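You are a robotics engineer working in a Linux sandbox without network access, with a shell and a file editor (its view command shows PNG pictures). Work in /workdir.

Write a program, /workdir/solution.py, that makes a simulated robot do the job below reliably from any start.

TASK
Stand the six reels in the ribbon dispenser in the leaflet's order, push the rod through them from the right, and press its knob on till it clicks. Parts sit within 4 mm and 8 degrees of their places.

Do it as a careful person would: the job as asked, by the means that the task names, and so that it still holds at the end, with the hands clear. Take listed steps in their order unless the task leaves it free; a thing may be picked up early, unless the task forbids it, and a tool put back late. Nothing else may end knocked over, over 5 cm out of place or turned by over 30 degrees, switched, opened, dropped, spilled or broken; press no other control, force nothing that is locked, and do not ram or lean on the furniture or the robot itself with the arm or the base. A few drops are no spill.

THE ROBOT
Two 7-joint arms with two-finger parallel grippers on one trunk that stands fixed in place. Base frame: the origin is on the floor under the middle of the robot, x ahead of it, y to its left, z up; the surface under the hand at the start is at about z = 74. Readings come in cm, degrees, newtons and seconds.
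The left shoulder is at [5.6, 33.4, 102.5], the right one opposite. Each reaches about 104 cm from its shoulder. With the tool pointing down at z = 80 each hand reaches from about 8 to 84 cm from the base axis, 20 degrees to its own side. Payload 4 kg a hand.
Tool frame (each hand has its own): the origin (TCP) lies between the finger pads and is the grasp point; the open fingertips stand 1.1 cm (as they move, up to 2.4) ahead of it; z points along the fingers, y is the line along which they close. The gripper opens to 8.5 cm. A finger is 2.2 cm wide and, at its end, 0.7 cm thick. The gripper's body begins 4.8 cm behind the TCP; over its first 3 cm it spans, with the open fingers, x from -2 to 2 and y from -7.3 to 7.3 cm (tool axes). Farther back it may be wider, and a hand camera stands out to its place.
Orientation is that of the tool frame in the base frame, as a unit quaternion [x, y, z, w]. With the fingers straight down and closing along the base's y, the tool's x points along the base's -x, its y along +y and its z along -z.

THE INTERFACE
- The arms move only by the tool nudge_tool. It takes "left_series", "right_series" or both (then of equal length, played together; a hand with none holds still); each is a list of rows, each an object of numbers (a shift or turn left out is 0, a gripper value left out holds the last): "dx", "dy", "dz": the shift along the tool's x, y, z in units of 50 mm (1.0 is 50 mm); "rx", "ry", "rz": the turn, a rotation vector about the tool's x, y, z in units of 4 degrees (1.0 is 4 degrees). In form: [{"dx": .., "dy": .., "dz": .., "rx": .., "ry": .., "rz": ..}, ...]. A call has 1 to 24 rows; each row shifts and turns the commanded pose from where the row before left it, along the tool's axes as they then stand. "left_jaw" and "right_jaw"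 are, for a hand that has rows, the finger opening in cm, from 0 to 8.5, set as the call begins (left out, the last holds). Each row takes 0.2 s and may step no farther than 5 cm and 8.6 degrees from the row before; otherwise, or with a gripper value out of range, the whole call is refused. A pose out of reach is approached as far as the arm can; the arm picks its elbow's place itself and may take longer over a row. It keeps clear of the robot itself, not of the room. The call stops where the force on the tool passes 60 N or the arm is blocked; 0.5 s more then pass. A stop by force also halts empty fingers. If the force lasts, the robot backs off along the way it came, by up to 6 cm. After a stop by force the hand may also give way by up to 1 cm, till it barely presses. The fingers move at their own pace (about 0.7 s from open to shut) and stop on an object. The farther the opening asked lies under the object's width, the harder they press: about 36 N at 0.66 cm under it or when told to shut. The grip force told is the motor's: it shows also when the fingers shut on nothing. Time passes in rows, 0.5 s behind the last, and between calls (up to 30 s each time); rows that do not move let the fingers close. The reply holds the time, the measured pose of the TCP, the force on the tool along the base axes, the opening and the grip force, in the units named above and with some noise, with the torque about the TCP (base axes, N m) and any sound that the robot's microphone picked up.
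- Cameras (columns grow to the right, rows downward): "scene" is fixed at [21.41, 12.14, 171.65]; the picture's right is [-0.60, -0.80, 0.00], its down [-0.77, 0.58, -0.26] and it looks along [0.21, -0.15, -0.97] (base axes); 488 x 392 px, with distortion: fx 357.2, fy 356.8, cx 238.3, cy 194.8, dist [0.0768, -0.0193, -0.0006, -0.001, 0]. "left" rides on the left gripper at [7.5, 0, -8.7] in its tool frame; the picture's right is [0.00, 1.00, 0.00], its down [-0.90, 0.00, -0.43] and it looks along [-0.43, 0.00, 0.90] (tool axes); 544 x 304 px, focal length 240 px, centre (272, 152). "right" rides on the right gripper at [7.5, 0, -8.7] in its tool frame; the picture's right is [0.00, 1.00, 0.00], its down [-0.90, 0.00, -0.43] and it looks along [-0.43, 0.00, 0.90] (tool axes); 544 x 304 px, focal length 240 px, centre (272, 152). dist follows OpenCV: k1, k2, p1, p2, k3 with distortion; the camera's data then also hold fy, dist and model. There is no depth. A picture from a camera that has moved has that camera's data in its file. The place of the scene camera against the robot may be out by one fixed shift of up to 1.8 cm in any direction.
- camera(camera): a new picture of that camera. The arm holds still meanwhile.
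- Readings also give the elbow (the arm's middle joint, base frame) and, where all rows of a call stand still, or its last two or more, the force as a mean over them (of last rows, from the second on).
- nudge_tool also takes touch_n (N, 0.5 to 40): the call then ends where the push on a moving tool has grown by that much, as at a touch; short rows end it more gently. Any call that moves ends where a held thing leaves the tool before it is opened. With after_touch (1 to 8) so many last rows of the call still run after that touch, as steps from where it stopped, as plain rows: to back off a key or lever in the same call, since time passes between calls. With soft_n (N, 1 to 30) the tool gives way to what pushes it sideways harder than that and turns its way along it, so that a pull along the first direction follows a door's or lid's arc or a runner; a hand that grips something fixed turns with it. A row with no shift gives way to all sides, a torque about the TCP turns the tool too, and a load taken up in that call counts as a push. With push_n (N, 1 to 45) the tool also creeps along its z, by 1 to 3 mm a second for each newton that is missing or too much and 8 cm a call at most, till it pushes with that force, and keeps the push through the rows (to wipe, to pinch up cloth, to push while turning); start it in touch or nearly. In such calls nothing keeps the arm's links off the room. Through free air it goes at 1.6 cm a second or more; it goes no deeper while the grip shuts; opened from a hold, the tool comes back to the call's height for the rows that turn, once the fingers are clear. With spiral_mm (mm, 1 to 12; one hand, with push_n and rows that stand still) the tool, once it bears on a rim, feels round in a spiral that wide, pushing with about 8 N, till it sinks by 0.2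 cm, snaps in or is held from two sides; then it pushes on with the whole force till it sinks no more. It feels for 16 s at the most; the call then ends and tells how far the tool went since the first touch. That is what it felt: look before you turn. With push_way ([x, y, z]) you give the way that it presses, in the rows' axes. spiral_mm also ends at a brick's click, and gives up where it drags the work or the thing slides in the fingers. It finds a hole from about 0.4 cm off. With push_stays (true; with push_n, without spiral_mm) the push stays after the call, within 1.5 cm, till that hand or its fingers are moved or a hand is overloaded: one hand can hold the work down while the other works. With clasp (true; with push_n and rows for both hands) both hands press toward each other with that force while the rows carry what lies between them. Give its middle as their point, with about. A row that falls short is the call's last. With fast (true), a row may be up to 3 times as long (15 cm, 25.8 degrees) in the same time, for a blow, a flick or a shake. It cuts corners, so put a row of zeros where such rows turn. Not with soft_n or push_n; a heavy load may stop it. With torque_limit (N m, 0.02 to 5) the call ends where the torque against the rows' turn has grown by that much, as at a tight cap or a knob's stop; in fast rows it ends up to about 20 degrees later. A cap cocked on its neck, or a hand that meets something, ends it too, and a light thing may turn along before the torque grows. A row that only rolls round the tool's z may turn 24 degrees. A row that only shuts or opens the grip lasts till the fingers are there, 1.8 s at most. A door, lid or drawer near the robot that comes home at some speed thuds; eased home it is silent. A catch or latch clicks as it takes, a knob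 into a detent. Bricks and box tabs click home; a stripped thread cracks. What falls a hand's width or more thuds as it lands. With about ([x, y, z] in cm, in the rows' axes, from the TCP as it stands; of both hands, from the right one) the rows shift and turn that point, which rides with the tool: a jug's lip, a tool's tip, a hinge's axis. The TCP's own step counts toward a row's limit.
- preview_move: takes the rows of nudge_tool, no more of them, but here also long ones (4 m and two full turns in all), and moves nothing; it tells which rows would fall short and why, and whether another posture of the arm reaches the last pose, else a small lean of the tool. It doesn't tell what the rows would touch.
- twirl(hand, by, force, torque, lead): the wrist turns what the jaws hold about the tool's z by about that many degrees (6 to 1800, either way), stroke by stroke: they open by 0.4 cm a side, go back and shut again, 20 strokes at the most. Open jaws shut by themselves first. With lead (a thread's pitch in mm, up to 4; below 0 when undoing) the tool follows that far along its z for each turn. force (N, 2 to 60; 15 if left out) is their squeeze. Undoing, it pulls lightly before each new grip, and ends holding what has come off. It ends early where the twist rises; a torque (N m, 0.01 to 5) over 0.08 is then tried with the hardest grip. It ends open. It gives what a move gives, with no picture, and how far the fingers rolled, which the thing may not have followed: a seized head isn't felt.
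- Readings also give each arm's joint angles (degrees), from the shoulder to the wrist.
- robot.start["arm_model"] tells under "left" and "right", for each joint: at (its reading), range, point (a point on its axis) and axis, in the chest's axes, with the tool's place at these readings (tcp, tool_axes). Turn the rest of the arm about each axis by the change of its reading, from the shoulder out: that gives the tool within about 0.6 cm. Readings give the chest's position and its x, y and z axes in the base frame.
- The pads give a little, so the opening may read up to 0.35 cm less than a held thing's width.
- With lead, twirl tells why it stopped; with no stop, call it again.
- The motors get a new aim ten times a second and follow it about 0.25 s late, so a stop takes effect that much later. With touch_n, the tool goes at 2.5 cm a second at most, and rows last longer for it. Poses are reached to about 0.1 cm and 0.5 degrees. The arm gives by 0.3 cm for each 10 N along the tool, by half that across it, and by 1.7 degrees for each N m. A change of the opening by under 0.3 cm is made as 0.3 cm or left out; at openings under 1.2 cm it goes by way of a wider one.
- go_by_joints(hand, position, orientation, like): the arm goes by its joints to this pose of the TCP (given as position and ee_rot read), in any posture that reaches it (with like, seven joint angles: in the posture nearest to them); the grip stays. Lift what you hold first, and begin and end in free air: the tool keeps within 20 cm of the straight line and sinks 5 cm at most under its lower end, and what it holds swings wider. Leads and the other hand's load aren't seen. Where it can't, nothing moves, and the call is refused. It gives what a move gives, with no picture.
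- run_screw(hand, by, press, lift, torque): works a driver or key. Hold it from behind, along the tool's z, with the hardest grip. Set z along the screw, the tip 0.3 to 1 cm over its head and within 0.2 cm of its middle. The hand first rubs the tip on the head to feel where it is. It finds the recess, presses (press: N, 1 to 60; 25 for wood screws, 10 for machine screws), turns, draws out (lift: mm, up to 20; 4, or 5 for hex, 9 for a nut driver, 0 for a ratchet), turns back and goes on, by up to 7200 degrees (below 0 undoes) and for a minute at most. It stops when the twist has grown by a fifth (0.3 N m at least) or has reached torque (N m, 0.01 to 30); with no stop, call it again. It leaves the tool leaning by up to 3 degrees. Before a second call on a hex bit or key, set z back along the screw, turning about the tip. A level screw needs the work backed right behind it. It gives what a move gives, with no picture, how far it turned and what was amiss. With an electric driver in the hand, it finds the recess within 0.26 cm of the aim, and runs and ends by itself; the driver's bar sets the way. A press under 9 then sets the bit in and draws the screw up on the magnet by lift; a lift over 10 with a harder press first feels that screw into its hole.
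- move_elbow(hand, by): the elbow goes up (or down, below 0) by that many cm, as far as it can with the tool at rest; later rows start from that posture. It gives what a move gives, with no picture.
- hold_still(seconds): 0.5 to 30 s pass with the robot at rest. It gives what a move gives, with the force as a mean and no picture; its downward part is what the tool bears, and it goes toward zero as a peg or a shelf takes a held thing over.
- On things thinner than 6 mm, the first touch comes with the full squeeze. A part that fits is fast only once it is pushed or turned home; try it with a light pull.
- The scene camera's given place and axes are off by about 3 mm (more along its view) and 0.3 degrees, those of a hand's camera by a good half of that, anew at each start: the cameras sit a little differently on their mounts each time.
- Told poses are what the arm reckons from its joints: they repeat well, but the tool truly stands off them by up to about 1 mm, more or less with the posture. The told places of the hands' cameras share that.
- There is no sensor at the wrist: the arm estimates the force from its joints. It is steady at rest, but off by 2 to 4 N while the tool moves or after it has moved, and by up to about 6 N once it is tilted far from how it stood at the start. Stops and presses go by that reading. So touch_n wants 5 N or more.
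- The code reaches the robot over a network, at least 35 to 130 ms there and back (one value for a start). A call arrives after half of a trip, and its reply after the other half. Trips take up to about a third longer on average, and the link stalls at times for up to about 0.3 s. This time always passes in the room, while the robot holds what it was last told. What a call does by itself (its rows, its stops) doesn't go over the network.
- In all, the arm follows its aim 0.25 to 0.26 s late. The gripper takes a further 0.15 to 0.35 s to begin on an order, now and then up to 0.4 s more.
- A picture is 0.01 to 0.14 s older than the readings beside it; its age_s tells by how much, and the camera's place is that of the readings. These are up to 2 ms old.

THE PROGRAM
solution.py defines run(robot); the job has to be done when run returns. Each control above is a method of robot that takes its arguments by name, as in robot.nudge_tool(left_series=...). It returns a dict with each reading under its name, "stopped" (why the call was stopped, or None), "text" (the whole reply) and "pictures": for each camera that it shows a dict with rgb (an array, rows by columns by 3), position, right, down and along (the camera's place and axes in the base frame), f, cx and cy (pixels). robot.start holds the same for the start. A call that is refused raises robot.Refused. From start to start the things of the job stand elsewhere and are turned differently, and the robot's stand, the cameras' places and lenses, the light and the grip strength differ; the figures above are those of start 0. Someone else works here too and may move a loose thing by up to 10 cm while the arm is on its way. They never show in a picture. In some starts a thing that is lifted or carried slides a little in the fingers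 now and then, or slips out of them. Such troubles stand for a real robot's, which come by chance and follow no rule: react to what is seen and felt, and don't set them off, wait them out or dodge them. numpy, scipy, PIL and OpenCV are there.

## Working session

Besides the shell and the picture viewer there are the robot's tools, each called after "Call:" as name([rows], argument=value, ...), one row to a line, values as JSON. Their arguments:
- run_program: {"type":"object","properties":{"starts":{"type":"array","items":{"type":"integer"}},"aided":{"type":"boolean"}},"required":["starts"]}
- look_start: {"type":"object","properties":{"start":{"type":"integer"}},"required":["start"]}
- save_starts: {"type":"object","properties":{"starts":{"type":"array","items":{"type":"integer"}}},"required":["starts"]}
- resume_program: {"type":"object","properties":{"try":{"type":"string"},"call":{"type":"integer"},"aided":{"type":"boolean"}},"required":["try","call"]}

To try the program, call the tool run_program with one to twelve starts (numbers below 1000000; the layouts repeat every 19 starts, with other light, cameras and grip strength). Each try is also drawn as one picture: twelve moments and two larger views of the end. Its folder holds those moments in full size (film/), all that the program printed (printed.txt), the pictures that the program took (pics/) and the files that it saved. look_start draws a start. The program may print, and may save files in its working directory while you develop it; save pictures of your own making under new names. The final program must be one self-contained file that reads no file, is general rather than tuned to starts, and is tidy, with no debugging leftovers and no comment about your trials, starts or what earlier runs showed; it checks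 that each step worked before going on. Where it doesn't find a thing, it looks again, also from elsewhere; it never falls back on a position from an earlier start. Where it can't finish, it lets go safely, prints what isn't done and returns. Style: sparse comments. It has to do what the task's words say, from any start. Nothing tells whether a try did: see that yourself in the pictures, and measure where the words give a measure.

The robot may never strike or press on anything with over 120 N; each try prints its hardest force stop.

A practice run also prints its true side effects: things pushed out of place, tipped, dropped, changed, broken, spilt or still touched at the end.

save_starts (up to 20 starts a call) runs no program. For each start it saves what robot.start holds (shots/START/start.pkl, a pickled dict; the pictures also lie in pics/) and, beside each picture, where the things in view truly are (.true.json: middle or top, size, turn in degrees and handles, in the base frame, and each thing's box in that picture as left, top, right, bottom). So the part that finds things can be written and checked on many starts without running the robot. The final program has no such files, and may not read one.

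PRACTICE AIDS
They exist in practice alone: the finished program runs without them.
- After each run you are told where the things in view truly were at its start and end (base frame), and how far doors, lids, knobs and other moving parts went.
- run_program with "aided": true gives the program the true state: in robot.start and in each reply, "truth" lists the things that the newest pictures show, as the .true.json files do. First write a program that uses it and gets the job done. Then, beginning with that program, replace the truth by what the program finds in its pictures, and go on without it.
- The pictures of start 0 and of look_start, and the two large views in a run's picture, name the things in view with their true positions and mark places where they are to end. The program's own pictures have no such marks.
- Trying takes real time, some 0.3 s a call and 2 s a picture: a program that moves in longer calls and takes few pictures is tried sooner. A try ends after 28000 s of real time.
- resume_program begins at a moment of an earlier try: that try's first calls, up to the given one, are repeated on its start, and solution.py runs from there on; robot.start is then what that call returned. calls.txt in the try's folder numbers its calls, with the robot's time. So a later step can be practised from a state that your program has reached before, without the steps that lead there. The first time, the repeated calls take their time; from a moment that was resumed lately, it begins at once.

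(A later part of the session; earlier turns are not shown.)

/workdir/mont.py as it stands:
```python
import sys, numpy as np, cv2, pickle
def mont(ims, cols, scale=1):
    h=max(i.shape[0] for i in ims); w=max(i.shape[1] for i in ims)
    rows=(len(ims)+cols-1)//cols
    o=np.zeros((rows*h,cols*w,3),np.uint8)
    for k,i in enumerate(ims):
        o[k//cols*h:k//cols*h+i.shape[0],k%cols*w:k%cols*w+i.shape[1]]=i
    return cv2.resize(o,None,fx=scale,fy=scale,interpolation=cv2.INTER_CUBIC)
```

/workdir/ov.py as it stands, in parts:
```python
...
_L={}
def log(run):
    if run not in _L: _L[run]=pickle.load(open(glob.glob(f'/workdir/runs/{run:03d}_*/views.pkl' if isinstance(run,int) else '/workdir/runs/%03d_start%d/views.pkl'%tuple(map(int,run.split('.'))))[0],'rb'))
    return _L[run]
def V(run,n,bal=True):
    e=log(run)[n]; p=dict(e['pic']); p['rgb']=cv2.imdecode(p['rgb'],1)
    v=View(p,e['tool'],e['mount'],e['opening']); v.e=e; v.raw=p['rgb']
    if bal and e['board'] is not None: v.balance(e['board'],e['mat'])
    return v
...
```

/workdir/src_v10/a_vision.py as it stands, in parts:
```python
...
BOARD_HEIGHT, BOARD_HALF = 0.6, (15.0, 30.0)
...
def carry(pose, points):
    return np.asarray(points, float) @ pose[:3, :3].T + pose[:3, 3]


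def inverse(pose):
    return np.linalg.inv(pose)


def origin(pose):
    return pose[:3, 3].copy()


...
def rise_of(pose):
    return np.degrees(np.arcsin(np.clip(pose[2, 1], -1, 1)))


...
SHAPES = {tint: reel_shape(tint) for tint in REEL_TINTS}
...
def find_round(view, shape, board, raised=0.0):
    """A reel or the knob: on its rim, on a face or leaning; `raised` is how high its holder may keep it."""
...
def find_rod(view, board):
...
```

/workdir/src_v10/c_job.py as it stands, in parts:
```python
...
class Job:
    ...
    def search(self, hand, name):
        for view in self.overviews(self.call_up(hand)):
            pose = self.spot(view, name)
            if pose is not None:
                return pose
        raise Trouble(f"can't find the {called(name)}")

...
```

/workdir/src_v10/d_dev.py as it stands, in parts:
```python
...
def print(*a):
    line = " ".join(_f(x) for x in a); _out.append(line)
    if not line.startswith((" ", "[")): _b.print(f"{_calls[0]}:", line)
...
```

```bash
cd /workdir && sed -n 1,380p src/c_job.py
```

```text
REEL_GRIP = facing((0, 0, 2.8), 0)
KNOB_GRIP = facing((0, 0.4, fingertip(2) - 0.55), 270)
CRADLE_HEIGHT = 0.6
DROP = 1.0
ENTRY = Y * (WALL / 2 - HALF_LENGTH)
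TRIES = 5
# Where the rod's tip is aimed, try by try: beside and above the middle of a hole.
AIMS = ((0, 0), (0, 0.05), (0, 0.2), (-0.15, 0.05), (0.15, 0.05), (0, -0.15))


class Job:
    def __init__(self, robot):
        self.rig = Rig(robot)
        self.left, self.right = self.rig.left, self.rig.right
        self.board = self.dispenser = self.order = None
        self.seen, self.handled, self.seated = {}, collections.Counter(), set()
        self.rod_in = self.threaded = self.snapped = False

    # Looking

    def look(self, hand):
        view = hand.view()
        hand.mat_chroma = view.balance(self.board, hand.mat_chroma)
        return view

    def park(self, hand):
        goal = facing((40, self.board[1, 3] + 43 * hand.sign, TABLE_Z + 28), 90 * hand.sign)
        hand.unwind()
        if apart(hand.aim, goal)[0] > 1:
            hand.travel(goal, jaw=OPEN)

    def call_up(self, hand):
        """Make room for a hand, unless the other one is holding something."""
        if not hand.other.load:
            self.park(hand.other)
        hand.unwind()
        return hand

    def overviews(self, hand):
        """Pictures of the board, the first from over its middle."""
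        for x, y, height in ((3, 0, 31), (3, 20, 27), (3, -15, 27), (-8, -10, 29), (-8, 20, 29), (12, 0, 29)):
            taken = carry(inverse(self.board), origin(hand.other.pose))[1]
            y = hand.sign * max(y, hand.sign * taken + 24)
            hand.travel(hand.easy(self.board @ shift(x, y), facing((0, 0, height), 0, 10)), jaw=OPEN)
            yield self.look(hand)

    def slot(self, index):
        return shift(0, (2.5 - index) * SLOT_PITCH)

    def contents(self):
        return [(SHAPES[self.order[index]], self.slot(index)) for index in self.seated]

    def loads(self):
        return [(SHAPES[hand.load], hand.held) for hand in (self.left, self.right) if hand.load in SHAPES]

    def assembly(self):
        return [(shape, self.dispenser @ pose) for shape, pose in [(DISPENSER, shift()), *self.contents()]]

    def spot(self, view, name):
        if self.dispenser is not None:
            view.hide(carry(self.dispenser, np.vstack([solid.corners for solid in DISPENSER.solids])))
        if name == "rod":
            return find_rod(view, self.board)
        return find_round(view, SHAPES[name], self.board, CRADLE_HEIGHT * (name == "knob"))

    def search(self, hand, name):
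        for view in self.overviews(self.call_up(hand)):
            pose = self.spot(view, name)
            if pose is not None:
                return pose
        raise Trouble(f"can't find the {called(name)}")

    def search_dispenser(self, hand):
        """Find the dispenser anywhere on the board; returns the picture that shows it."""
        centre = carry(self.board, (5, 0, HOLE_HEIGHT))
        for count, view in enumerate(self.overviews(self.call_up(hand))):
            yaws = np.arange(-90, 90, 2.5) if count else np.arange(-30, 31, 2.5)
            pose, support = find_dispenser([view], centre, 26, yaws, self.contents(), (0,) if self.seated else (0, 180))
            if self.handled["dispenser"] and not self.seated:
                tilted, its_support = tilted_dispenser(view, pose)
                if tilt_of(tilted) > 4 and its_support > support + 0.08:
                    pose, support = tilted, its_support
            if support > 0.68:
                self.dispenser = pose
                return view
        raise Trouble("can't find the dispenser")

    def track(self, views):
        """Bring the dispenser's pose up to date; returns how far it has moved, or None if it is lost."""
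        pose, support = follow_dispenser(views, self.dispenser, self.contents(), self.loads())
        if support < 0.82:
            yaws = yaw_of(self.dispenser) + np.arange(-30, 31, 2.5)
            found = find_dispenser(views, origin(self.dispenser), 12, yaws, self.contents())
            if found[1] > support + 0.03:
                pose, support = found
        if support < 0.62:
            return None
        moved = max(apart(self.dispenser @ shift(0, y), pose @ shift(0, y))[0] for y in (HALF_LENGTH, -HALF_LENGTH))
        self.dispenser = pose
        return moved

    def hover(self, hand, aim):
        """Go to the pose that `aim` gives for the dispenser where it now is; returns the picture from there."""
        for _ in range(4):
            hand.travel(aim(), jaw=None if hand.load else OPEN)
            view = self.look(hand)
            moved = self.track([view])
            if moved is None:
                if hand.load:
                    break
                self.search_dispenser(hand)
            elif moved < 1.5:
                return view
        raise Trouble("lost sight of the dispenser")

    def look_into(self, hand):
        return self.hover(self.call_up(hand), lambda: hand.easy(self.dispenser, facing((0, 0, 0), 0, -5) @ back(13)))

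    def shows_reel(self, view, index):
        return filled(view, self.order[index], self.dispenser @ self.slot(index)) > 0.4

    def in_dispenser(self, point, margin):
        return np.all(abs(carry(inverse(self.dispenser), point)[:2]) < (HALF_WIDTH + margin, HALF_LENGTH + margin))

    # Getting ready

    def find_board(self):
        views = []
        for hand in (self.left, self.right):
            hand.calibrate()
            views.append(hand.view())
        for hand in (self.left, self.right):
            hand.settle()
        for x, y in ((0, 0), (50, -15), (65, -15), (40, -15), (55, -35), (55, 5)):
            if x:
                self.right.travel(self.right.easy(shift(x, y, TABLE_Z), facing((0, 0, 33), 0)))
                views = views[-2:] + [self.right.view()]
            self.board, support = find_board(views, (50, -10, TABLE_Z + BOARD_HEIGHT))
            if support > 0.5:
                view = next(self.overviews(self.call_up(self.right)))
                self.board, support = find_board([view], origin(self.board))
                if support > 0.5:
                    return
        self.board = None
        raise Trouble("can't find the board")

    def read_leaflet(self):
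        hand, readings = self.call_up(self.right), collections.Counter()
        for y, distance in ((-11, 16), (-2, 14), (-20, 14), (-11, 11), (7, 14), (-29, 14), (-2, 10), (-20, 10)):
            frame = self.board @ shift(24, y, 5.5)
            hand.travel(hand.easy(frame, facing((0, 0, 0), 0, -25) @ back(distance), (0, -20, 0)), jaw=OPEN)
            view = hand.view()
            view.chroma -= hand.mat_chroma
            order = read_order(view, frame[2, 3])
            if order:
                readings[tuple(order)] += 1
            if 2 in readings.values():
                break
        if not readings:
            raise Trouble("can't read the leaflet")
        self.order = max(readings, key=readings.get)

    def is_straight(self):
        place = inverse(self.board) @ self.dispenser
        return abs(yaw_of(place)) < 5 and tilt_of(place) < 3 and 4.5 < place[0, 3] < 12.6 and -8 < place[1, 3] < 14

    def straighten(self):
        """Have the dispenser stand as in the leaflet: label to the front, with room at both ends."""
        hand = self.call_up(self.right)

        def toward(point):
            return self.dispenser @ spin(Z * 180 * (carry(inverse(self.dispenser), point)[0] > 0))

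        def viewpoint():
            return hand.easy(toward(hand.shoulder * (1, 0, 0)), facing((0, 0, 0), 0, -15) @ back(12))

        for _ in range(5):
            view = self.hover(hand, viewpoint)
            front = toward(origin(view.eye))
            self.dispenser = front @ spin(Z * 180 * (not labelled(view, front)))
            if self.is_straight():
                return
            place = inverse(self.board) @ self.dispenser
            flipped = abs(yaw_of(place)) > 90
            goal = self.board @ shift(np.clip(place[0, 3], 6.5, 10), np.clip(place[1, 3], -5, 11), HOLE_HEIGHT)
            grasp = self.dispenser @ facing((0, 0, -0.4), -90)
            if hand.stretch(grasp) > 1:
                goal = self.board @ shift(6.5, np.clip(place[1, 3], -5, 3), HOLE_HEIGHT) @ spin(Z * 180 * flipped)
                grasp = hand.easy(self.dispenser @ spin(Z * 180 * flipped), facing((0, 0, -0.4), -90), (35, 0, 0))
            self.take(hand, "dispenser", self.dispenser, grasp, OPEN, 2 * HALF_WIDTH)
            way = [shift(0, 0, 0.8) @ pose for pose in (self.dispenser, goal)]
            if apart(self.dispenser, goal)[1] > 30 or apart(self.dispenser, goal)[0] > 5 or tilt_of(place) > 3:
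                middle = carry(self.board, (4, np.clip(place[1, 3], -3, 3), HOLE_HEIGHT))
                way = [self.dispenser, placed(middle, yaw_of(self.dispenser)), placed(middle, yaw_of(goal)), goal]
                way = [shift(0, 0, 4.5) @ pose for pose in way]
            hand.go(*(pose @ inverse(hand.grip) for pose in way), step=2)
            hand.taken_at = goal @ inverse(hand.grip)
            self.set_down(hand)
            self.dispenser = goal
        raise Trouble("can't set the dispenser straight")

    # Handling

    def take(self, hand, name, pose, grasp, jaw, width, leeway=1.0):
        self.handled[name] += 1
        self.call_up(hand).travel(grasp @ back(4), jaw=jaw)
        if not hand.move(grasp, step=1, touch_n=8) and apart(hand.pose, grasp)[0] > 0.3 * leeway:
            hand.go(grasp @ back(4))
            raise Trouble(f"the fingers met something beside the {called(name)}")
        hand.set_jaw(width - 0.8)
        if not -0.37 < hand.opening - width < 0.2 * leeway or hand.reading("grasp_force") < 12:
            self.release(hand, jaw)
            raise Trouble(f"missed the {called(name)}")
        # The fingers have centred it and set it square.
        slip = origin(inverse(grasp) @ hand.pose) * (1, 0, 1)
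        hand.load, hand.grip, hand.taken_at = name, shift(*-slip) @ inverse(grasp) @ pose, grasp

    def release(self, hand, jaw):
        hand.load = None
        hand.set_jaw(min(OPEN, jaw))
        hand.go(hand.aim @ back(4.5), step=2)

    def set_down(self, hand):
        hand.move(shift(0, 0, -0.1) @ hand.taken_at, step=1, touch_n=8)
        self.release(hand, hand.opening + 1.7)

    def put_back(self, hand):
        """Let go of whatever is held, where it is safe, and lift the hand."""
        with contextlib.suppress(Trouble):
            if hand.load == "rod" and self.rod_in or hand.load == "knob" and self.snapped:
                self.release(hand, 3.4)
            elif hand.load:
                hand.travel(shift(0, 0, 3) @ hand.taken_at)
        with contextlib.suppress(Trouble):
            if hand.load:
                self.set_down(hand)
        with contextlib.suppress(Trouble):
            hand.move(shift(0, 0, max(0, TRAVEL_Z - hand.aim[2, 3])) @ hand.aim)

    def turn_over(self, name, pose):
        """Set a part that leans or lies on a face on its rim, in a free place of the board."""
        radius = SHAPES[name].parts[0].radius
        jaw, floor = 2 * radius + 1.2, ground(self.board, origin(pose)) - pose[2, 3]
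        things = self.assembly() + [(SHAPES[other], at) for other, at in self.seen.items() if at is not None]
        yaws, grasps = np.arange(0, 360, 10) + 3 * self.handled[name], []

        def merit(hand, tool):
            outward = tool[:2, 2] @ unit(origin(tool) - hand.shoulder)[:2]
            return 4 * min(clearance(tool, jaw, things), 1.5) - max(hand.stretch(tool), -5) + 3 * outward

        for hand, yaw in itertools.product((self.right, self.left), yaws):
            frame = placed(origin(pose), yaw)
            x, skew, z = frame[:3, :3].T @ pose[:3, 1] * np.sign(pose[2, 1])
            turn = np.degrees(np.arctan2(z, x))
            if abs(skew) < 0.15 and turn < 96:
                lean = np.sin(np.radians(0.39 * turn))
                tip = min(0.9 * lean, radius - 1.1), 0, max(-0.8, floor + 0.3 + 1.1 * lean)
                grasp = frame @ facing(tip, 0, -0.39 * turn) @ back(fingertip(2 * radius))
                relative = spin(Y * turn) @ inverse(frame) @ grasp
                grasps.append((merit(hand, grasp) - 15 * abs(skew), hand, grasp, relative))
        for _, hand, grasp, relative in sorted(grasps, key=lambda option: -option[0])[:12]:
            way = [shift(0, 0, 10) @ grasp, grasp @ back(4), grasp, shift(0, 0, 10) @ grasp]
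            if not self.call_up(hand).reaches(*way):
                continue
            places = [self.board @ placed((-9, y * hand.sign, radius), yaw) for y in (7, 2) for yaw in yaws[::2]]
            for place in sorted(places, key=lambda place: -merit(hand, place @ relative))[:6]:
                goal = place @ relative
                if hand.reaches(*way, shift(0, 0, 10) @ goal, goal, goal @ back(4.5)):
                    self.take(hand, name, pose, grasp, jaw, 2 * radius, leeway=2.5)
                    hand.travel(shift(0, 0, 2) @ goal, height=TABLE_Z + 13, step=3)
                    hand.taken_at = goal
                    self.set_down(hand)
                    self.seen[name] = place @ spin(Z * 90)
                    return
        raise Trouble(f"can't reach the fallen {called(name)}")

    def close_in(self, hand, name, viewpoint):
        """Find a loose part and look at it from close by, till it is where it was expected."""
        pose = self.seen.pop(name, None)
        for roll in (0, 0, 180, 180, 90):
            if pose is None:
                pose = self.search(hand, name)
            self.call_up(hand).travel(viewpoint(pose) @ spin(Z * roll), jaw=OPEN)
            view = self.look(hand)
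            expected, pose = pose, self.spot(view, name)
            if pose is not None and apart(viewpoint(pose), viewpoint(expected))[0] < 2:
                return pose, view
        raise Trouble(f"can't get a good look at the {called(name)}")

    # The reels

    def handiest(self, *poses):
        def effort(hand):
            across = max(-hand.sign * (pose[1, 3] - self.board[1, 3]) for pose in poses)
            return 1000 * (across > 27) + sum(max(0, hand.span(pose @ REEL_GRIP) - 58) ** 2 for pose in poses)

        return min((self.right, self.left), key=effort)

    def survey(self, name, point):
        """The pose of a reel that may have fallen, or None."""
        hand, views = self.call_up(self.left if point[1] > self.board[1, 3] + 8 else self.right), []
        for y, yaw in ((7, 0), (-7, 0), (0, 90 * hand.sign)):
            hand.travel(hand.easy(shift(*point), facing((0, y, 10.5), yaw)), jaw=OPEN)
            views.append(self.look(hand))
        return find_fallen(views, SHAPES[name], point)

    def strayed(self, name):
        """The pose of a reel that has dropped into the dispenser, or None."""
        view = self.look_into(self.right)
        points = [view.on_level(centre, self.dispenser[2, 3] + 1) for _, centre in patches(view, name, 500, thinnest=7)]
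        reel = next((self.survey(name, point) for point in points if self.in_dispenser(point, 3)), None)
        for index in sorted(set(range(6)) - self.seated):
            fits = reel is None or apart(reel, self.dispenser @ self.slot(index))[0] < 1.1 and abs(rise_of(reel)) < 20
            if fits and self.stands(self.call_up(self.right), name, index):
                return self.dispenser @ self.slot(index)
        return reel

    def draw_aside(self, hand, x, y, way):
        """Drag what lies at a place in the dispenser along it, with the shut fingertips."""
        touch = hand.easy(self.dispenser @ shift(x, y), facing((0, 0, 0.6), 0) @ back(fingertip(0)))
        self.call_up(hand).travel(touch @ back(3), jaw=0)
        hand.move(touch, step=0.3, touch_n=5)
        hand.move(shift(*self.dispenser[:3, 1] * way) @ hand.aim, step=0.3)
        hand.go(hand.aim @ back(4))

    def lift_out(self, name, reel):
        """Lay a reel that lies across the dispenser's slots on the board, or first make room for the fingers."""
        hand, width = self.right, 2 * REEL_RADIUS + 0.25
        x, y, _ = carry(inverse(self.dispenser), origin(reel))
        faces = [self.slot(index)[1, 3] + s * REEL_WIDTH / 2 for index in self.seated for s in (1, -1)]
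        room = min((y - face for face in (*faces, HALF_LENGTH - WALL, WALL - HALF_LENGTH)), key=abs)
        if abs(room) < width / 2 + 1.2:
            self.draw_aside(hand, x, y, 1.6 * np.sign(room))
            return
        relative = facing((0, 0, -0.8), 0) @ back(fingertip(width))
        grasp = hand.easy(self.dispenser @ shift(x, y), relative)
        self.take(hand, name, reel, grasp, width + 0.5 + 0.3 * (self.handled[name] % 2), width, leeway=3)
        hand.taken_at = hand.easy(self.board @ shift(-9, -2, 1.7), relative)
        self.put_back(hand)
        self.seen[name] = self.board @ shift(-9, -2, 1)

    def locate_reel(self, name, goal):
        if self.seen.get(name) is None:
            if self.handled[name] and (reel := self.strayed(name)) is not None:
                return reel
            self.seen[name] = self.search(self.right, name)
        if self.handled[name] or abs(rise_of(self.seen[name])) > 30:
            return self.survey(name, origin(self.seen.pop(name)))
        hand = self.handiest(self.seen[name], goal)
        reel, _ = self.close_in(hand, name, lambda pose: hand.easy(shift(*origin(pose)), REEL_GRIP @ back(6.7)))
        return reel if abs(rise_of(reel)) < 12 else self.survey(name, origin(reel))

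    def take_reel(self, name, index):
        """Returns the hand that holds it, or None if it stands in its slot already."""
        for _ in range(5):
            goal = self.dispenser @ self.slot(index)
            reel = self.locate_reel(name, goal)
            if reel is None:
                continue
            if np.allclose(reel, self.dispenser @ self.slot(index)):
                return None
            inside = self.in_dispenser(origin(reel), 0)
            if abs(rise_of(reel)) > (50 if inside else (35, 50, 15)[self.handled[name] // 2 % 3]):
                (self.lift_out if inside else self.turn_over)(name, reel)
                continue
            hand, grip = self.handiest(reel, goal), REEL_GRIP @ back(0.8 * inside)
            flip = 180 * (abs(wrap(yaw_of(reel) - 70 * hand.sign)) > 90)
            grasp = hand.easy(placed(origin(reel), yaw_of(reel), rise_of(reel)) @ spin(Z * flip), grip)
            jaw = REEL_WIDTH + ((0.9, 0.5)[self.handled[name] % 2] if inside else (2, 2, 0.9)[self.handled[name] % 3])
            self.take(hand, name, grasp @ inverse(grip), grasp, jaw, REEL_WIDTH, leeway=3 if inside else 1)
            return hand
        raise Trouble(f"can't pick the {name} reel up")

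    def stand_reel(self, index):
        name = self.order[index]
        hand = self.take_reel(name, index)
        if hand is None:
            return
```

```bash
cd /workdir && sed -n 380,710p src/c_job.py
```

```text
            return

        def over(height):
            return hand.easy(shift(0, 0, height) @ self.dispenser @ self.slot(index), inverse(hand.grip))

        self.hover(hand, lambda: over(7))
        hand.go(over(6))
        # A reel that has slid down in the fingers meets the floor early.
        if not hand.move(over(DROP), step=1, touch_n=8) and apart(hand.pose, over(DROP))[0] > 1.4:
            raise Trouble(f"the {name} reel doesn't go into its slot")
        self.release(hand, REEL_WIDTH + 0.5)
        if not self.stands(hand, name, index):
            raise Trouble(f"the {name} reel doesn't stand in its slot")

    def stands(self, hand, name, index):
        """Whether a reel stands in a slot. It is viewed aslant, so that an empty slot shows wood."""
        view = self.hover(hand, lambda: hand.easy(self.dispenser @ self.slot(index), shift(0, 5, 7.2) @ REEL_GRIP))
        return filled(view, name, self.dispenser @ self.slot(index)) > 0.65

    # The rod

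    def watch(self, y, yaw):
        """Where the left hand looks at a point on the dispenser's axis."""
        return self.left.easy(self.dispenser @ shift(0, y), facing((0, 0, 0), yaw, -12, -8) @ back(9.5), (-30, -25, 0))

    def watch_exit(self, yaw):
        return self.left.easy(self.dispenser @ shift(0, LAST_GAP), facing((0, 0, 0), yaw, -12) @ back(9.5))

    def grip_rod(self, rod, support):
        if support < 0.4:
            raise Trouble("can't see the rod well")
        point = carry(rod, -Y * (SHAFT_LENGTH + HANDLE_LENGTH - 1.5))
        depth = np.clip(point[2] - ground(self.board, point) - 0.5, 0.5, 1.2)
        relative = facing(carry(inverse(rod), point), -270, 0, 15) @ back(fingertip(2 * HANDLE_RADIUS) - depth)
        self.take(self.right, "rod", rod, rod @ relative, 3.5, 2 * HANDLE_RADIUS)

    def bring_rod(self):
        """Take the rod by its handle and hold it in front of the dispenser's right hole."""
        hand = self.right

        def viewpoint(pose, yaw=0):
            return hand.easy(shift(*carry(pose, -Y * 19)), facing((0, 0, 12), yaw))

        rod, view = self.close_in(hand, "rod", viewpoint)
        hand.travel(viewpoint(rod, -180))
        self.grip_rod(*fit([view, self.look(hand)], SHAPES["rod"], rod, [0.5, 0.5, 0.6, 2, 0, 2], WIDE,
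                           blockers=self.assembly()))
        hand.go(shift(0, 0, self.dispenser[2, 3] + 4.5 - hand.held[2, 3]) @ hand.aim, step=1.5)
        self.hover(self.left, lambda: self.watch(0, 0) @ back(5))
        if not self.is_straight():
            raise Trouble("the dispenser has been moved")
        hand.go(shift(0, 0, 4.5) @ self.rod_at(-HALF_LENGTH - 2.5), step=3)
        hand.go(self.rod_at(-HALF_LENGTH - 2.5), step=1.5)

    def retake_rod(self):
        """Grip the rod again where it sticks in the dispenser."""
        hand = self.call_up(self.right)
        views = [self.hover(hand, lambda: hand.easy(self.dispenser @ shift(0, -18), facing((0, 0, 14), yaw)))
                 for yaw in (0, -180)]
        starts = [self.dispenser @ placed(-Y * HALF_LENGTH, 0, rise) @ shift(0, depth)
                  for depth in np.arange(SHAFT_LENGTH, 0, -1) for rise in (0, 5, 10)]
        self.grip_rod(*best_fit(views, HANDLE, starts, [0.5, 0.6, 0.6, 2, 0, 1], WIDE, about=starts[0] @ shift(0, -26),
                                blockers=self.assembly()))
        hand.go(self.rod_at(self.along(hand)), step=0.5)

    def rod_at(self, y):
        return self.right.easy(self.dispenser @ shift(0, y), inverse(self.right.grip))

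    def along(self, hand):
        """How far the held thing's origin is along the dispenser's axis."""
        return carry(inverse(self.dispenser), origin(hand.held))[1]

    def both_sides(self, viewpoint):
        """Two pictures of the dispenser, each with its camera's pose set right against it."""
        left, views = self.left, []
        for yaw in (0, 180) if left.angles(left.aim)[0] < 90 else (180, 0):
            left.go(viewpoint(yaw))
            views.append(self.look(left))
        moved = self.track(views)
        if moved is None or moved > 2:
            raise Trouble("the dispenser isn't where it was")
        starts = [self.dispenser @ shift(x, y) for x in np.linspace(-0.45, 0.45, 7) for y in (-0.08, 0.08)]
        for view in views:
            pose, _ = best_fit([view], DISPENSER, starts, [0.1] * 6, (2, 1.5, 1.2), view.eye, self.assembly()[1:])
            view.eye = self.dispenser @ inverse(pose) @ view.eye
        return views

    def measure_rod(self):
        """Measure the held rod in front of the dispenser."""
        views = self.both_sides(lambda yaw: self.watch(-HALF_LENGTH, yaw))
        starts = [self.right.pose @ spin(Y * droop) @ self.right.grip for droop in (0, -2, 2, -4, 4, -6, 6)]
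        rod, support = best_fit(views, SHAFT, starts, [0.5, 0.3, 0.5, 2, 0, 2], WIDE, blockers=self.assembly())
        if support < 0.4:
            raise Trouble("can't see the rod's tip")
        return rod

    def measure_tip(self):
        """Measure the held rod from its tip, which is in the last gap."""
        tip = find_tip(self.both_sides(self.watch_exit), self.dispenser)
        x, y, z = carry(inverse(self.dispenser), tip) - ENTRY
        slant = placed(ENTRY, *np.degrees([-x / y, z / y]))
        roll = spin(Y * rotvec_of(inverse(self.dispenser) @ self.right.held))
        return self.dispenser @ slant @ shift(0, self.along(self.right) - ENTRY[1]) @ roll

    def aim_rod(self, point):
        """Bring the rod's tip to a point, along the dispenser's axis or from the hole that it is in."""
        hand = self.right
        axis = unit(point - carry(self.dispenser, ENTRY)) if self.rod_in else self.dispenser[:3, 1]
        for _ in range(8):
            skew = np.degrees(np.cross(hand.held[:3, 1], axis))
            if hand.held[:3, 1] @ axis < 0.96:
                raise Trouble("the rod lies askew in the hand")
            if np.linalg.norm(skew) < 0.15:
                break
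            pivot, gain = origin(hand.held), 1 if np.linalg.norm(skew) > 0.6 else 0.6
            hand.move(shift(*pivot + gain * (point - pivot)) @ spin(gain * skew) @ shift(*-pivot) @ hand.aim, step=1)
        hand.trim(point, 0.04)

    def line_up(self, measure, *place):
        """Measure and aim by turns till the tip is seen at a place in the dispenser's frame."""
        for _ in range(4):
            rod = measure()
            self.right.grip = inverse(self.right.pose) @ rod
            self.aim_rod(carry(self.dispenser, place))
            x, y, z = carry(inverse(self.dispenser), origin(rod)) - place
            if np.hypot(x, z) < 0.15 and abs(y) < 0.5:
                return

    def slide(self, hand, y, **options):
        """Move the held thing's origin along the dispenser's axis to y."""
        hand.move(shift(*self.dispenser[:3, 1] * (y - self.along(hand))) @ hand.aim, step=0.5, **options)

    def feed_rod(self, end, *stops):
        """Push the tip from stop to stop, watching one end; tells whether it went without shoving the dispenser."""
        if end > 0:
            self.left.go(self.watch_exit(180 * (self.left.angles(self.left.aim)[0] > 90)))
        before, start = self.look(self.left), self.dispenser
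        for y in stops:
            way = abs(y - self.along(self.right))
            self.slide(self.right, y, touch_n=12)
            self.dispenser = start @ shift(0, np.clip(shove(before, self.look(self.left), start, end), -1, way + 1))
            if self.along(self.right) < y - 0.45:
                return False
        return True

    def pass_reels(self, x, z):
        door = -HALF_LENGTH - 0.8
        if self.rod_in:
            self.slide(self.right, door)
            self.rod_in = False
        self.line_up(self.measure_rod, x, door, z)
        self.rod_in = True
        return self.feed_rod(-1, -HALF_LENGTH + 1) and self.feed_rod(1, -4, 3, LAST_GAP)

    def pass_wall(self):
        """Push the rod home; tells whether its tip is seen outside the far wall."""
        for attempt, (x, z) in enumerate(AIMS[:4]):
            if attempt:
                self.slide(self.right, LAST_GAP)
                self.line_up(self.measure_tip, x, LAST_GAP, z)
            home = self.feed_rod(1, HALF_LENGTH, KNOB_SEAT - 0.05)
            if filled(self.look(self.left), "brass", self.dispenser @ shift(0, KNOB_SEAT - 0.65), SHAFT_RADIUS) > 0.5:
                if not home:
                    self.ease_rod()
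                    self.feed_rod(1, KNOB_SEAT - 0.05)
                return True
        return False

    def ease_rod(self):
        """Free a rod that binds in the holes by gripping it afresh."""
        hand = self.right
        hand.move(hand.pose)
        rod, hand.load = hand.held, None
        hand.set_jaw(2 * HANDLE_RADIUS + 0.8)
        hand.set_jaw(2 * HANDLE_RADIUS - 0.8)
        hand.load, hand.grip = "rod", inverse(hand.pose) @ rod

    def thread_rod(self):
        self.threaded = False
        if self.rod_in:
            self.hover(self.left, lambda: self.watch(6, 180))
            self.threaded = self.along(self.right) > LAST_GAP - 0.5 and self.pass_wall()
        self.threaded = self.threaded or any(self.pass_reels(*aim) and self.pass_wall() for aim in AIMS)
        if not self.threaded:
            self.slide(self.right, -HALF_LENGTH - 2.5)
            self.rod_in = False
            raise Trouble("the rod doesn't go through")

    # The knob

    def take_knob(self):
        hand, heading = self.left, yaw_of(self.board)

        def viewpoint(pose, yaw=90):
            return hand.easy(placed(origin(pose), heading), facing((0, 0, 8), yaw))

        for _ in range(4):
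            knob, view = self.close_in(hand, "knob", viewpoint)
            views = [view]
            for yaw in (180, 270 if hand.angles(hand.aim)[0] < 180 else 90):
                hand.go(viewpoint(knob, yaw))
                views.append(self.look(hand))
            starts = [placed(origin(knob), heading + yaw) for yaw in range(-90, 90, 30)] + [placed(origin(knob), 0, 90)]
            knob, support = best_fit(views, SHAPES["knob"], starts, [0.4, 0.4, 0.4, 3, 0, 6], WIDE,
                                     blockers=self.assembly())
            if support < 0.5:
                break
            if abs(rise_of(knob)) > 45:
                self.turn_over("knob", knob)
            elif abs(wrap(yaw_of(knob) - heading, 0, 180)) > 20:
                self.seen["knob"], heading = knob, wrap(yaw_of(knob), 0, 180)
            else:
                knob = max((knob, knob @ spin(Z * 180)), key=lambda pose: bore_shade(views, pose))
                self.take(hand, "knob", knob, knob @ KNOB_GRIP, 3.4, 2 * KNOB_RADIUS)
                return
        raise Trouble("can't see the knob well")

    def knob_in_hand(self, view):
        """Where the held knob is seen, in the tool frame."""
        starts = [self.left.held @ shift(0, y, z) for y in (0, -0.25, 0.25, -0.5) for z in (0, -0.25)]
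        pose, support = best_fit([view], BARE_KNOB, starts, [0.05, 0.3, 0.3, 0, 0, 0])
        if support < 0.6:
            raise Trouble("the knob doesn't sit well in the hand")
        return carry(inverse(self.left.pose), origin(pose))

    def tip_aside(self, view):
        """How far to the side of the dispenser's axis the rod's tip is seen."""
        starts = [self.dispenser @ shift(x, self.along(self.right) + y) for x in (0, -0.35, 0.35) for y in (0, -0.3)]
        pose, support = best_fit([view], TIP, starts, [0.4, 0.4, 0, 0, 0, 0], (5, 4, 3, 2))
        return carry(inverse(self.dispenser), origin(pose))[0] * (support > 0.5)

    def push_knob(self):
        """Push the knob against the rod, which the right hand holds, till it clicks or resists too much."""
        hand, axis, start = self.left, self.dispenser[:3, 1], self.left.aim
        self.rig.heard.clear()
        while (not self.snapped and np.dot(hand.reading("force"), axis) < 32 and apart(start, hand.aim)[0] < 5
               and self.along(hand) > self.along(self.right) - 1):
            hand.move(shift(*-0.4 * axis) @ hand.aim, step=0.25)
            self.snapped = any("snap" in sound or "click" in sound for sound in self.rig.heard)
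        hand.move(start, step=0.5)

    def press_knob(self):
        hand, home, tip = self.left, self.right.pose, self.along(self.right)

        def knob_at(y):
            return hand.easy(self.dispenser @ shift(0, y), inverse(hand.grip))

        self.take_knob()
        seen_at = self.knob_in_hand(self.look(hand))
        hand.travel(knob_at(KNOB_SEAT + 4), height=TABLE_Z + 12, step=3)
        for x, z in ((0, 0.1), (0, 0.3), (0, -0.1), (0, 0.5), (0, -0.3), (0.2, 0.1), (-0.2, 0.1)):
            hand.go(knob_at(tip + 2.7))
            if apart(self.right.pose, home)[0] > 0.15:
                self.right.aim = self.right.pose
                self.right.move(home, step=0.5, touch_n=12)
            view = self.look(hand)
            slid = self.knob_in_hand(view) - seen_at
            if np.linalg.norm(slid) > 0.14:
                hand.grip, seen_at = shift(*slid) @ hand.grip, seen_at + slid
            x += self.tip_aside(view)
            hand.go(knob_at(tip + 1.7))
            hand.trim(carry(self.dispenser, (x, tip + 1.7, z)), 0.04)
            self.slide(hand, tip + 0.25, touch_n=6)
            if self.along(hand) < max(self.along(self.right) + 0.65, KNOB_SEAT + 0.25):
                self.push_knob()
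            if self.snapped:
                return
        raise Trouble("the knob doesn't click on")

    # The whole job

    def work(self):
        if self.board is None:
            self.find_board()
        if self.order is None:
            self.read_leaflet()
        if not self.rod_in:
            view = self.search_dispenser(self.right)
            self.seen = {name: self.spot(view, name) for name in SHAPES}
            self.straighten()
            if self.seated:
                view = self.look_into(self.right)
                self.seated = {index for index in self.seated if self.shows_reel(view, index)}
            for index in sorted(set(range(6)) - self.seated):
                self.stand_reel(index)
                self.seated.add(index)
            self.bring_rod()
        elif not self.right.load:
            self.retake_rod()
        self.thread_rod()
        self.press_knob()

    def inspect(self):
        """Which parts are not seen in their places."""
        view = self.look_into(self.left)
        missing = [f"the {name} reel" for index, name in enumerate(self.order) if not self.shows_reel(view, index)]
        ends = ("rod", "brown", -HALF_LENGTH - 1.9, HANDLE_RADIUS), ("knob", "red", KNOB_SEAT + 0.3, KNOB_RADIUS)
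        return missing + [f"the {name}" for name, tint, y, radius in ends
                          if filled(view, tint, self.dispenser @ shift(0, y), radius) < 0.4]

    def undone(self):
        steps = [(f"the reel for slot {index + 1}", index in self.seated) for index in range(6)]
        return [name for name, done in (*steps, ("the rod", self.threaded), ("the knob", self.snapped)) if not done]


def run(robot):
    job, setbacks = Job(robot), collections.Counter()
    while job.undone() and setbacks[len(job.undone())] < TRIES:
        try:
            job.work()
        except Trouble as trouble:
            print(f"Setback: {trouble}.")
            setbacks[len(job.undone())] += 1
            job.put_back(job.left)
            if not job.rod_in:
                job.put_back(job.right)
    for hand in (job.left, job.right):
        job.put_back(hand)
    undone = job.undone()
    try:
        undone = undone or job.inspect()
        if job.board is not None:
            for hand in (job.left, job.right):
                job.park(hand)
    except Trouble as trouble:
        print(f"Last look: {trouble}.")
    print("Not done: " + ", ".join(undone) + "." if undone else "Done.")
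```

```bash
cd /workdir && cat src/d_dev.py; cat plan.py; cat ov.py; ls runs | tail -5
```

```text
# ---- development tail ----
import pickle as _pk, time as _time, traceback as _tb
np.set_printoptions(suppress=True, precision=2, linewidth=200)
_run, _log, _T, _job = run, [], {}, [None]
def _f(x):
    if isinstance(x, np.ndarray) and x.shape == (4, 4): return f"{origin(x)} yaw {yaw_of(x):.1f} rise {rise_of(x):.1f}"
    if isinstance(x, (tuple, list)): return "(" + ", ".join(map(_f, x)) + ")"
    if isinstance(x, (float, np.floating)): return f"{x:.2f}"
    if isinstance(x, Hand): return x.side
    if isinstance(x, View): return f"v{x.n}"
    return str(x) if not callable(x) else ""
import builtins as _b
_out = []
def print(*a):
    line = " ".join(_f(x) for x in a); _out.append(line)
    if not line.startswith((" ", "[")): _b.print(f"{_calls[0]}:", line)
def _true(key):
    for n, t in _T.items():
        if key in n and "leaflet" not in n and not (key == "rod" and "knob" in n) and not (key == "dispenser" and "rod" in n): return f"TRUE {t['centre']} {t['yaw']} {t['tilt']}"
    return ""
def _wrap(owner, name, show=None):
    old = getattr(owner, name) if owner else globals()[name]
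    def new(*a, **k):
        if show is None: print(f"[{_calls[0]}] {name}", *a[1:3])
        r = old(*a, **k)
        if show: print(f"   {name}", *show(a, r))
        return r
    setattr(owner, name, new) if owner else globals().__setitem__(name, new)
_calls = [0]
class _Robot:
    def __init__(s, r): s.r = r; s.start = r.start; s.Refused = r.Refused
    def __getattr__(s, n):
        f = getattr(s.r, n)
        def g(**k):
            _calls[0] += 1
            r = f(**k)
            for t in r.get("truth", None) or []: _T[t["name"]] = t
            extra = [l for l in r["text"].split("\n") if l.startswith(("heard", "stopped")) or "short" in l]
            if extra: _out.append(f"      !{_calls[0]} {[e[:190] for e in extra]} {r.get('left_joint angles')} {r.get('right_joint angles')}")
            return r
        return g
_view = Hand.view
_picture, _SPOIL, _last = Hand.picture, {}, [None]
def _p(self):
    picture = _picture(self); how = _SPOIL.get(self.side)
    if how:
        rgb = np.float32(picture["rgb"]) * np.float32(how.get("gain", 1))
        if "blur" in how: rgb = cv2.GaussianBlur(rgb, (0, 0), how["blur"])
        rgb += np.random.normal(0, how.get("noise", 0), rgb.shape)
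        picture = dict(picture, rgb=np.uint8(rgb.clip(0, 255).round()))
    _last[0] = picture
    return picture
Hand.picture = _p
def _v(self):
    v = _view(self); picture = _last[0]; v.n = len(_log); j = _job[0]
    _log.append(dict(pic=dict(rgb=cv2.imencode(".png", np.asarray(picture["rgb"]))[1], f=picture["f"], cx=picture["cx"], cy=picture["cy"]), tool=self.pose, mount=self.mount, opening=self.opening, side=self.side, joints=self.reading("joint angles"), mat=self.mat_chroma, call=_calls[0],
                     truth=dict(_T), board=j.board, dispenser=j.dispenser, seated=set(j.seated), order=j.order, held={h.side: (h.load, h.held) for h in (j.left, j.right) if h.load}))
    return v
Hand.view = _v
_init = Job.__init__
def _i(self, robot): _job[0] = self; _init(self, robot)
Job.__init__ = _i
for _n in ("read_leaflet", "straighten", "stand_reel", "thread_rod", "bring_rod", "retake_rod", "turn_over", "inspect", "take_knob", "press_knob", "push_knob", "ease_rod", "search", "search_dispenser", "take", "put_back"):
    if hasattr(Job, _n): _wrap(Job, _n)
_wrap(Job, "spot", lambda a, r: (a[1], a[2], r, _true(a[2])))
_wrap(Hand, "settle")
_wrap(Hand, "calibrate", lambda a, r: (a[0], origin(inverse(MOUNT) @ a[0].mount), _calls[0]))
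_wrap(Job, "measure_rod", lambda a, r: (inverse(a[0].dispenser) @ r,))
_wrap(Job, "measure_tip", lambda a, r: (inverse(a[0].dispenser) @ r, "believed", origin(inverse(a[0].dispenser) @ a[0].right.held), _true("rod")))
_wrap(Job, "feed_rod", lambda a, r: (a[1:], r, a[0].along(a[0].right), origin(a[0].dispenser), _true("dispenser")))
_wrap(None, "shove", lambda a, r: (a[0], a[1], r))
_pw, _SKEW = Job.pass_wall, []
def _pass_wall(self):
    if self.along(self.right) < 10.7:
        if _SKEW:
            x, z = _SKEW.pop(0); h = self.right; p = carry(h.held, -Y * 22.4)
            h.move(shift(*p) @ spin(np.degrees([z / 22.4, 0, -x / 22.4])) @ shift(*-p) @ h.aim, step=1); print("SKEW", x, z)
        if _PROBE:
            d = self.dispenser; self.measure_tip(); self.dispenser = d
    return _pw(self)
Job.pass_wall, _PROBE = _pass_wall, False
_wrap(Job, "tip_aside", lambda a, r: (r,))
_wrap(Job, "knob_in_hand", lambda a, r: (r,))
_wrap(Job, "slide", lambda a, r: (a[1], a[2], a[0].along(a[1]), a[1].reading("force")))
_wrap(Hand, "set_jaw", lambda a, r: (a[1], a[0].opening, a[0].reading("grasp_force")))
_wrap(None, "filled", lambda a, r: (a[0], a[1], r))
_wrap(Job, "survey", lambda a, r: (a[1], r, _true(a[1])))
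_wrap(None, "find_board", lambda a, r: (a[0], r, _true("board")))
_wrap(None, "find_dispenser", lambda a, r: (a[0], r, _true("dispenser")))
_wrap(None, "follow_dispenser", lambda a, r: (a[0], r, _true("dispenser")))
_wrap(None, "read_order", lambda a, r: (a[0], r))
# scenario: (load, nth move while holding it, share of the way, tilt before letting go)
_plan, _count, _move = [], collections.Counter(), Hand.move
def _m(self, *goals, **k):
    if self.load: _count[self.load] += 1
    for name, n, share, tilt in _plan:
        if name == self.load and (_count[name] == n or isinstance(n, float) and (name, n) not in _count and _job[0].rod_in and _job[0].along(self) > n):
            _count[name, n] = 1
            path = self.path(goals or [self.aim], 1, 3)
            _move(self, *path[1:max(2, int(len(path) * share))][::3], path[max(1, int(len(path) * share) - 1)], rest=0)
            if tilt == "lose":
                print("DROP", name, self.held); self.load = None; self.set_jaw(3.5); _move(self, self.aim @ back(4)); raise Trouble("emulated loss")
            if isinstance(tilt, tuple): _move(self, shift(*tilt) @ self.aim)
            elif tilt:
                c = origin(self.held); _move(self, shift(*c) @ spin(self.held[:3, 0] * tilt) @ shift(*-c) @ self.aim)
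            print("DROP", name, self.held)
            jaw = self.jaw; s = self.series([self.aim, self.aim])
            self.rig.nudge(**s, **{self.side + "_jaw": min(8.5, jaw + 2.5)}); self.rig.nudge(**s, **{self.side + "_jaw": jaw})
            self.rig.check_loads()
    return _move(self, *goals, **k)
Hand.move = _m
_PLANS = {}
def run(robot):
    for t in robot.start.get("truth", []):
        if "board" in t["name"]: _plan.extend(next((p for c, p in _PLANS.items() if np.allclose(c, t["centre"][:2], atol=0.25)), []))
    _SKEW.extend(p[2] for p in _plan if p[0] == "skew")
    _SPOIL.update({p[1]: p[2] for p in _plan if p[0] == "spoil"})
    t0 = _time.process_time()
    try: _run(_Robot(robot))
    except Exception: _b.print(_tb.format_exc())
    finally:
        if "truth" in robot.start:
            for t in robot.camera(camera="scene")["truth"]: _T[t["name"]] = t
            d = _T["ribbon dispenser"]; D = inverse(placed((*d["centre"][:2], 78.5), d["yaw"] + 90))
            got = np.array([carry(D, t["centre"]) for k in (*(c + " " for c in ("white", "teal", "yellow", "pink", "brown", "purple")), "dispenser rod", "rod knob") for n, t in _T.items() if n.startswith(k)])
            want = np.outer([8.5, 5.1, 1.7, -1.7, -5.1, -8.5, -1.2, 12.8], Y)
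            _b.print("GOOD" if got.shape == want.shape and abs(got - want).max() < 0.5 else "BAD", "knob-rod", round(np.linalg.norm(got[-1] - got[-2]), 2), end=" ")
        _pk.dump(_log, open("views.pkl", "wb")); open("log.txt", "w").write("\n".join(_out) + "\n"); _b.print("cpu", round(_time.process_time() - t0), "views", len(_log), "END", "snapped" if _job[0].snapped else "NOT DONE")
import sys,re,json,glob
def centre(k):
    for f in glob.glob(f'/workdir/shots/{k%19}/pics/*.true.json')+glob.glob(f'/workdir/shots/{k%19+19}/pics/*.true.json'):
        j=json.load(open(f)); j=j if isinstance(j,list) else j.get('things',j)
        for t in j:
            if 'board' in t['name']: return tuple(t['centre'][:2])
p={centre(k):v for k,v in eval(sys.argv[1]).items()}
s=open('/workdir/solution.py').read().replace('_PLANS = {}','_PLANS = '+repr(p)); open('/workdir/solution.py','w').write(s); print(p)
import sys,pickle,glob,time,json
import numpy as np, cv2
from mont import mont
_src=''.join(open(f'/workdir/src/{n}.py').read() for n in ('a_vision','b_motion','c_job'))
exec(compile(_src,'sol','exec'),globals())
np.set_printoptions(suppress=True,precision=2,linewidth=200)
_L={}
def log(run):
    if run not in _L: _L[run]=pickle.load(open(glob.glob(f'/workdir/runs/{run:03d}_*/views.pkl' if isinstance(run,int) else '/workdir/runs/%03d_start%d/views.pkl'%tuple(map(int,run.split('.'))))[0],'rb'))
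    return _L[run]
def V(run,n,bal=True):
    e=log(run)[n]; p=dict(e['pic']); p['rgb']=cv2.imdecode(p['rgb'],1)
    v=View(p,e['tool'],e['mount'],e['opening']); v.e=e; v.raw=p['rgb']
    if bal and e['board'] is not None: v.balance(e['board'],e['mat'])
    return v
def true(v,key):
    for n,t in v.e['truth'].items():
        if key in n and 'leaflet' not in n and not (key=='rod' and 'knob' in n) and not (key=='dispenser' and 'rod' in n): return t
COL=dict(teal=(200,200,0),purple=(255,0,130),pink=(200,150,255),red=(0,0,255),brown=(30,70,140),yellow=(0,255,255),brass=(0,140,0),white=(255,255,255))
def paint(v,tints=('white','brass','teal','purple','pink','red','brown','yellow')):
    o=np.zeros(v.rgb.shape)
    for t in tints:
        m=v.map(t)[...,None]; o=o*(1-m)+m*np.array(COL[t])
    return o.astype(np.uint8)
def draw(v,items=(),s=2,mask=False,base=None,label=None):
    im=v.raw[:,:,::-1].copy() if base is None else base.copy()
    if mask: im[v.free==0,2]=np.minimum(im[v.free==0,2],200)+50
    im=cv2.resize(im,None,fx=s,fy=s,interpolation=cv2.INTER_CUBIC)
    for sh,pose,*bl in items:
        for part in sh.parts:
            for q in seen_outline(v,sh,part,pose,*bl)[1]: cv2.circle(im,tuple(((q+.5)*s*16).astype(int)),12,(0,255,0),-1,cv2.LINE_AA,4)
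    if label is not None: cv2.putText(im,str(label),(5,15),0,.5,(0,255,255))
    return im
def save(ims,cols=2,name='m1',scale=1): cv2.imwrite(f'/workdir/pics/{name}.png',mont(ims,cols,scale))
if __name__=='__main__':
    r=sys.argv[1]; r=r if '.' in r else int(r); ns=[int(a) for a in sys.argv[2:] if a!='p']
    if 'p' in sys.argv: save(sum(([draw(V(r,n),s=1.5,label=n),draw(V(r,n),s=1.5,base=paint(V(r,n)))] for n in ns),[]))
    else: save([draw(V(r,n),s=1,label=n) for n in ns],3)
061_start276
061_start277
061_start278
061_start279
061_start280
```

```bash
cd /workdir && cat > t43.py <<'E'
import ov, glob, sys, re
from ov import *
def wide(board, point):
    x, y, _ = carry(inverse(board), point)
    return abs(x) < BOARD_HALF[0] + 25 and abs(y) < BOARD_HALF[1] + 25 and not _near(board, point)
_near=ov.near_board
ov.near_board=wide
runs=sorted(glob.glob('runs/05[5-9]_*/views.pkl')+glob.glob('runs/060_*/views.pkl')+glob.glob('runs/04[12]_*/views.pkl'))
n=0
for f in runs[int(sys.argv[1])::2]:
    a,b=re.search(r'(\d+)_start(\d+)',f).groups(); r=f'{int(a)}.{b}'
    try: L=log(r)
    except Exception as e: continue
    k=0
    for i,e in enumerate(L):
        if e['board'] is None or e['tool'][2,3]<99 or 'mount' not in e: continue
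        k+=1
        if k>8: break
        v=V(r,i); n+=1
        for name in SHAPES:
            p=ov.find_rod(v,e['board']) if name=='rod' else ov.find_round(v,SHAPES[name],e['board'],0.6*(name=='knob'))
            if p is not None: print(r,i,name,carry(inverse(e['board']),origin(p)),round(rise_of(p)))
    ov._L.clear()
print(n,'views')
E
(timeout 550 python3 t43.py 0 > o0.txt 2>&1 &  timeout 550 python3 t43.py 1 > o1.txt 2>&1; wait); tail -40 o0.txt; tail -40 o1.txt
```

```text
57.136 37 white [38.19  3.2   2.1 ] 0
57.136 37 knob [38.89  2.35  0.4 ] 0
57.136 55 white [38.51  3.24  2.1 ] 0
57.136 55 knob [38.95  2.4   0.4 ] 0
57.136 71 white [38.43  3.21  2.1 ] 0
57.136 71 knob [38.95  2.38  0.4 ] 0
57.136 87 white [38.51  3.31  2.1 ] 0
57.136 87 knob [39.13  2.44  0.4 ] 0
58.182 2 white [37.36 14.92  2.1 ] 0
58.182 2 knob [39.09 15.1   0.4 ] 0
58.182 5 white [36.45 15.3   2.1 ] 0
58.182 5 knob [38.32 15.38  0.4 ] 0
58.182 25 white [36.29 15.31  2.1 ] 0
58.182 25 knob [38.28 15.39  0.4 ] 0
59.102 2 knob [39.33 23.08  0.4 ] 0
59.102 5 knob [39.48 22.66  0.4 ] 0
59.78 2 knob [34.86 15.13  0.4 ] 0
59.78 5 knob [34.84 15.24  0.4 ] 0
60.260 2 white [19.39 29.18  2.1 ] 0
60.260 5 white [19.38 29.45  2.1 ] 0
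60.260 15 white [19.31 29.45  2.1 ] 0
60.260 23 white [19.36 29.57  2.1 ] 0
60.260 24 white [19.98 20.55  2.1 ] 0
60.260 25 white [33.91 31.16  0.4 ] 90
60.260 25 knob [34.88 27.33  1.  ] 0
60.260 27 white [21.43 -5.81  2.1 ] 0
60.262 2 white [22.92 12.79  2.1 ] 0
60.262 5 white [35.93 14.51  2.1 ] 0
60.268 2 knob [34.01 14.95  1.  ] 0
60.268 5 knob [34.74 15.27  0.4 ] 0
60.270 2 knob [34.89  3.88  0.4 ] 0
60.270 5 knob [34.88  3.79  0.4 ] 0
60.270 30 knob [34.76  3.78  0.4 ] 0
60.270 30 rod [ 10.69 -18.21   0.91] 0
60.270 33 knob [34.8   3.85  0.4 ] 0
60.270 33 rod [ 10.42 -17.06   1.92] 0
60.270 34 rod [ 10.79 -18.77   0.64] 0
60.270 35 white [ 23.34 -27.48   2.1 ] 0
60.270 35 knob [35.65 -1.59  1.  ] 0
54 views
58.102 2 white [27.97 -0.18  2.1 ] 0
58.102 2 knob [39.29 23.12  0.4 ] 0
58.102 5 knob [39.46 22.9   0.4 ] 0
58.136 2 white [38.44  3.22  2.1 ] 0
58.136 2 knob [39.12  2.37  0.4 ] 0
58.136 5 white [38.25  3.31  2.1 ] 0
58.136 5 knob [38.94  2.39  0.4 ] 0
58.136 15 white [38.41  3.26  2.1 ] 0
58.136 15 knob [38.97  2.4   0.4 ] 0
58.190 2 white [26.99 16.2   2.1 ] 0
58.190 5 white [26.87 16.31  2.1 ] 0
58.190 26 white [26.86 16.28  2.1 ] 0
59.79 2 knob [39.15  2.62  0.4 ] 0
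59.79 5 knob [39.27  2.75  0.4 ] 0
59.79 7 knob [39.27  2.7   0.4 ] 0
60.263 2 knob [36.56 19.24  0.4 ] 0
60.263 5 knob [36.15 18.92  0.87] 44
60.265 2 white [23.2  19.04  2.1 ] 0
60.265 3 white [25.58  8.6   2.1 ] 0
60.265 11 white [36.   18.91  2.1 ] 0
60.265 23 white [ 26.79 -13.98   2.1 ] 0
60.265 24 white [25.83 23.5   2.1 ] 0
60.265 25 white [26.14  8.07  2.1 ] 0
60.265 26 brown [-21.14  46.77   2.1 ] 0
60.267 2 white [25.52  5.27  2.1 ] 0
60.267 5 white [25.61  6.85  2.1 ] 0
60.267 12 white [25.33  5.67  2.1 ] 0
60.269 2 white [24.61 -7.47  1.99] 40
60.269 2 knob [39.12  2.54  0.4 ] 0
60.269 5 knob [39.02  2.44  0.4 ] 0
60.269 26 knob [38.96  2.42  0.4 ] 0
60.269 55 knob [39.45 -2.63  0.4 ] 0
57 views
```

```bash
cd /workdir && ls runs/060_start260 runs/060_start260/film | head -40; python3 ov.py 60.260 23 24 25 26 27 28
```

```text
runs/060_start260:
calls.txt
film
film.png
log.txt
pics
printed.txt
solution.py
views.pkl

runs/060_start260/film:
00_0s.png
01_19s.png
02_42s.png
03_61s.png
04_80s.png
05_101s.png
06_123s.png
07_145s.png
08_172s.png
09_202s.png
10_240s.png
11_264s.png
```

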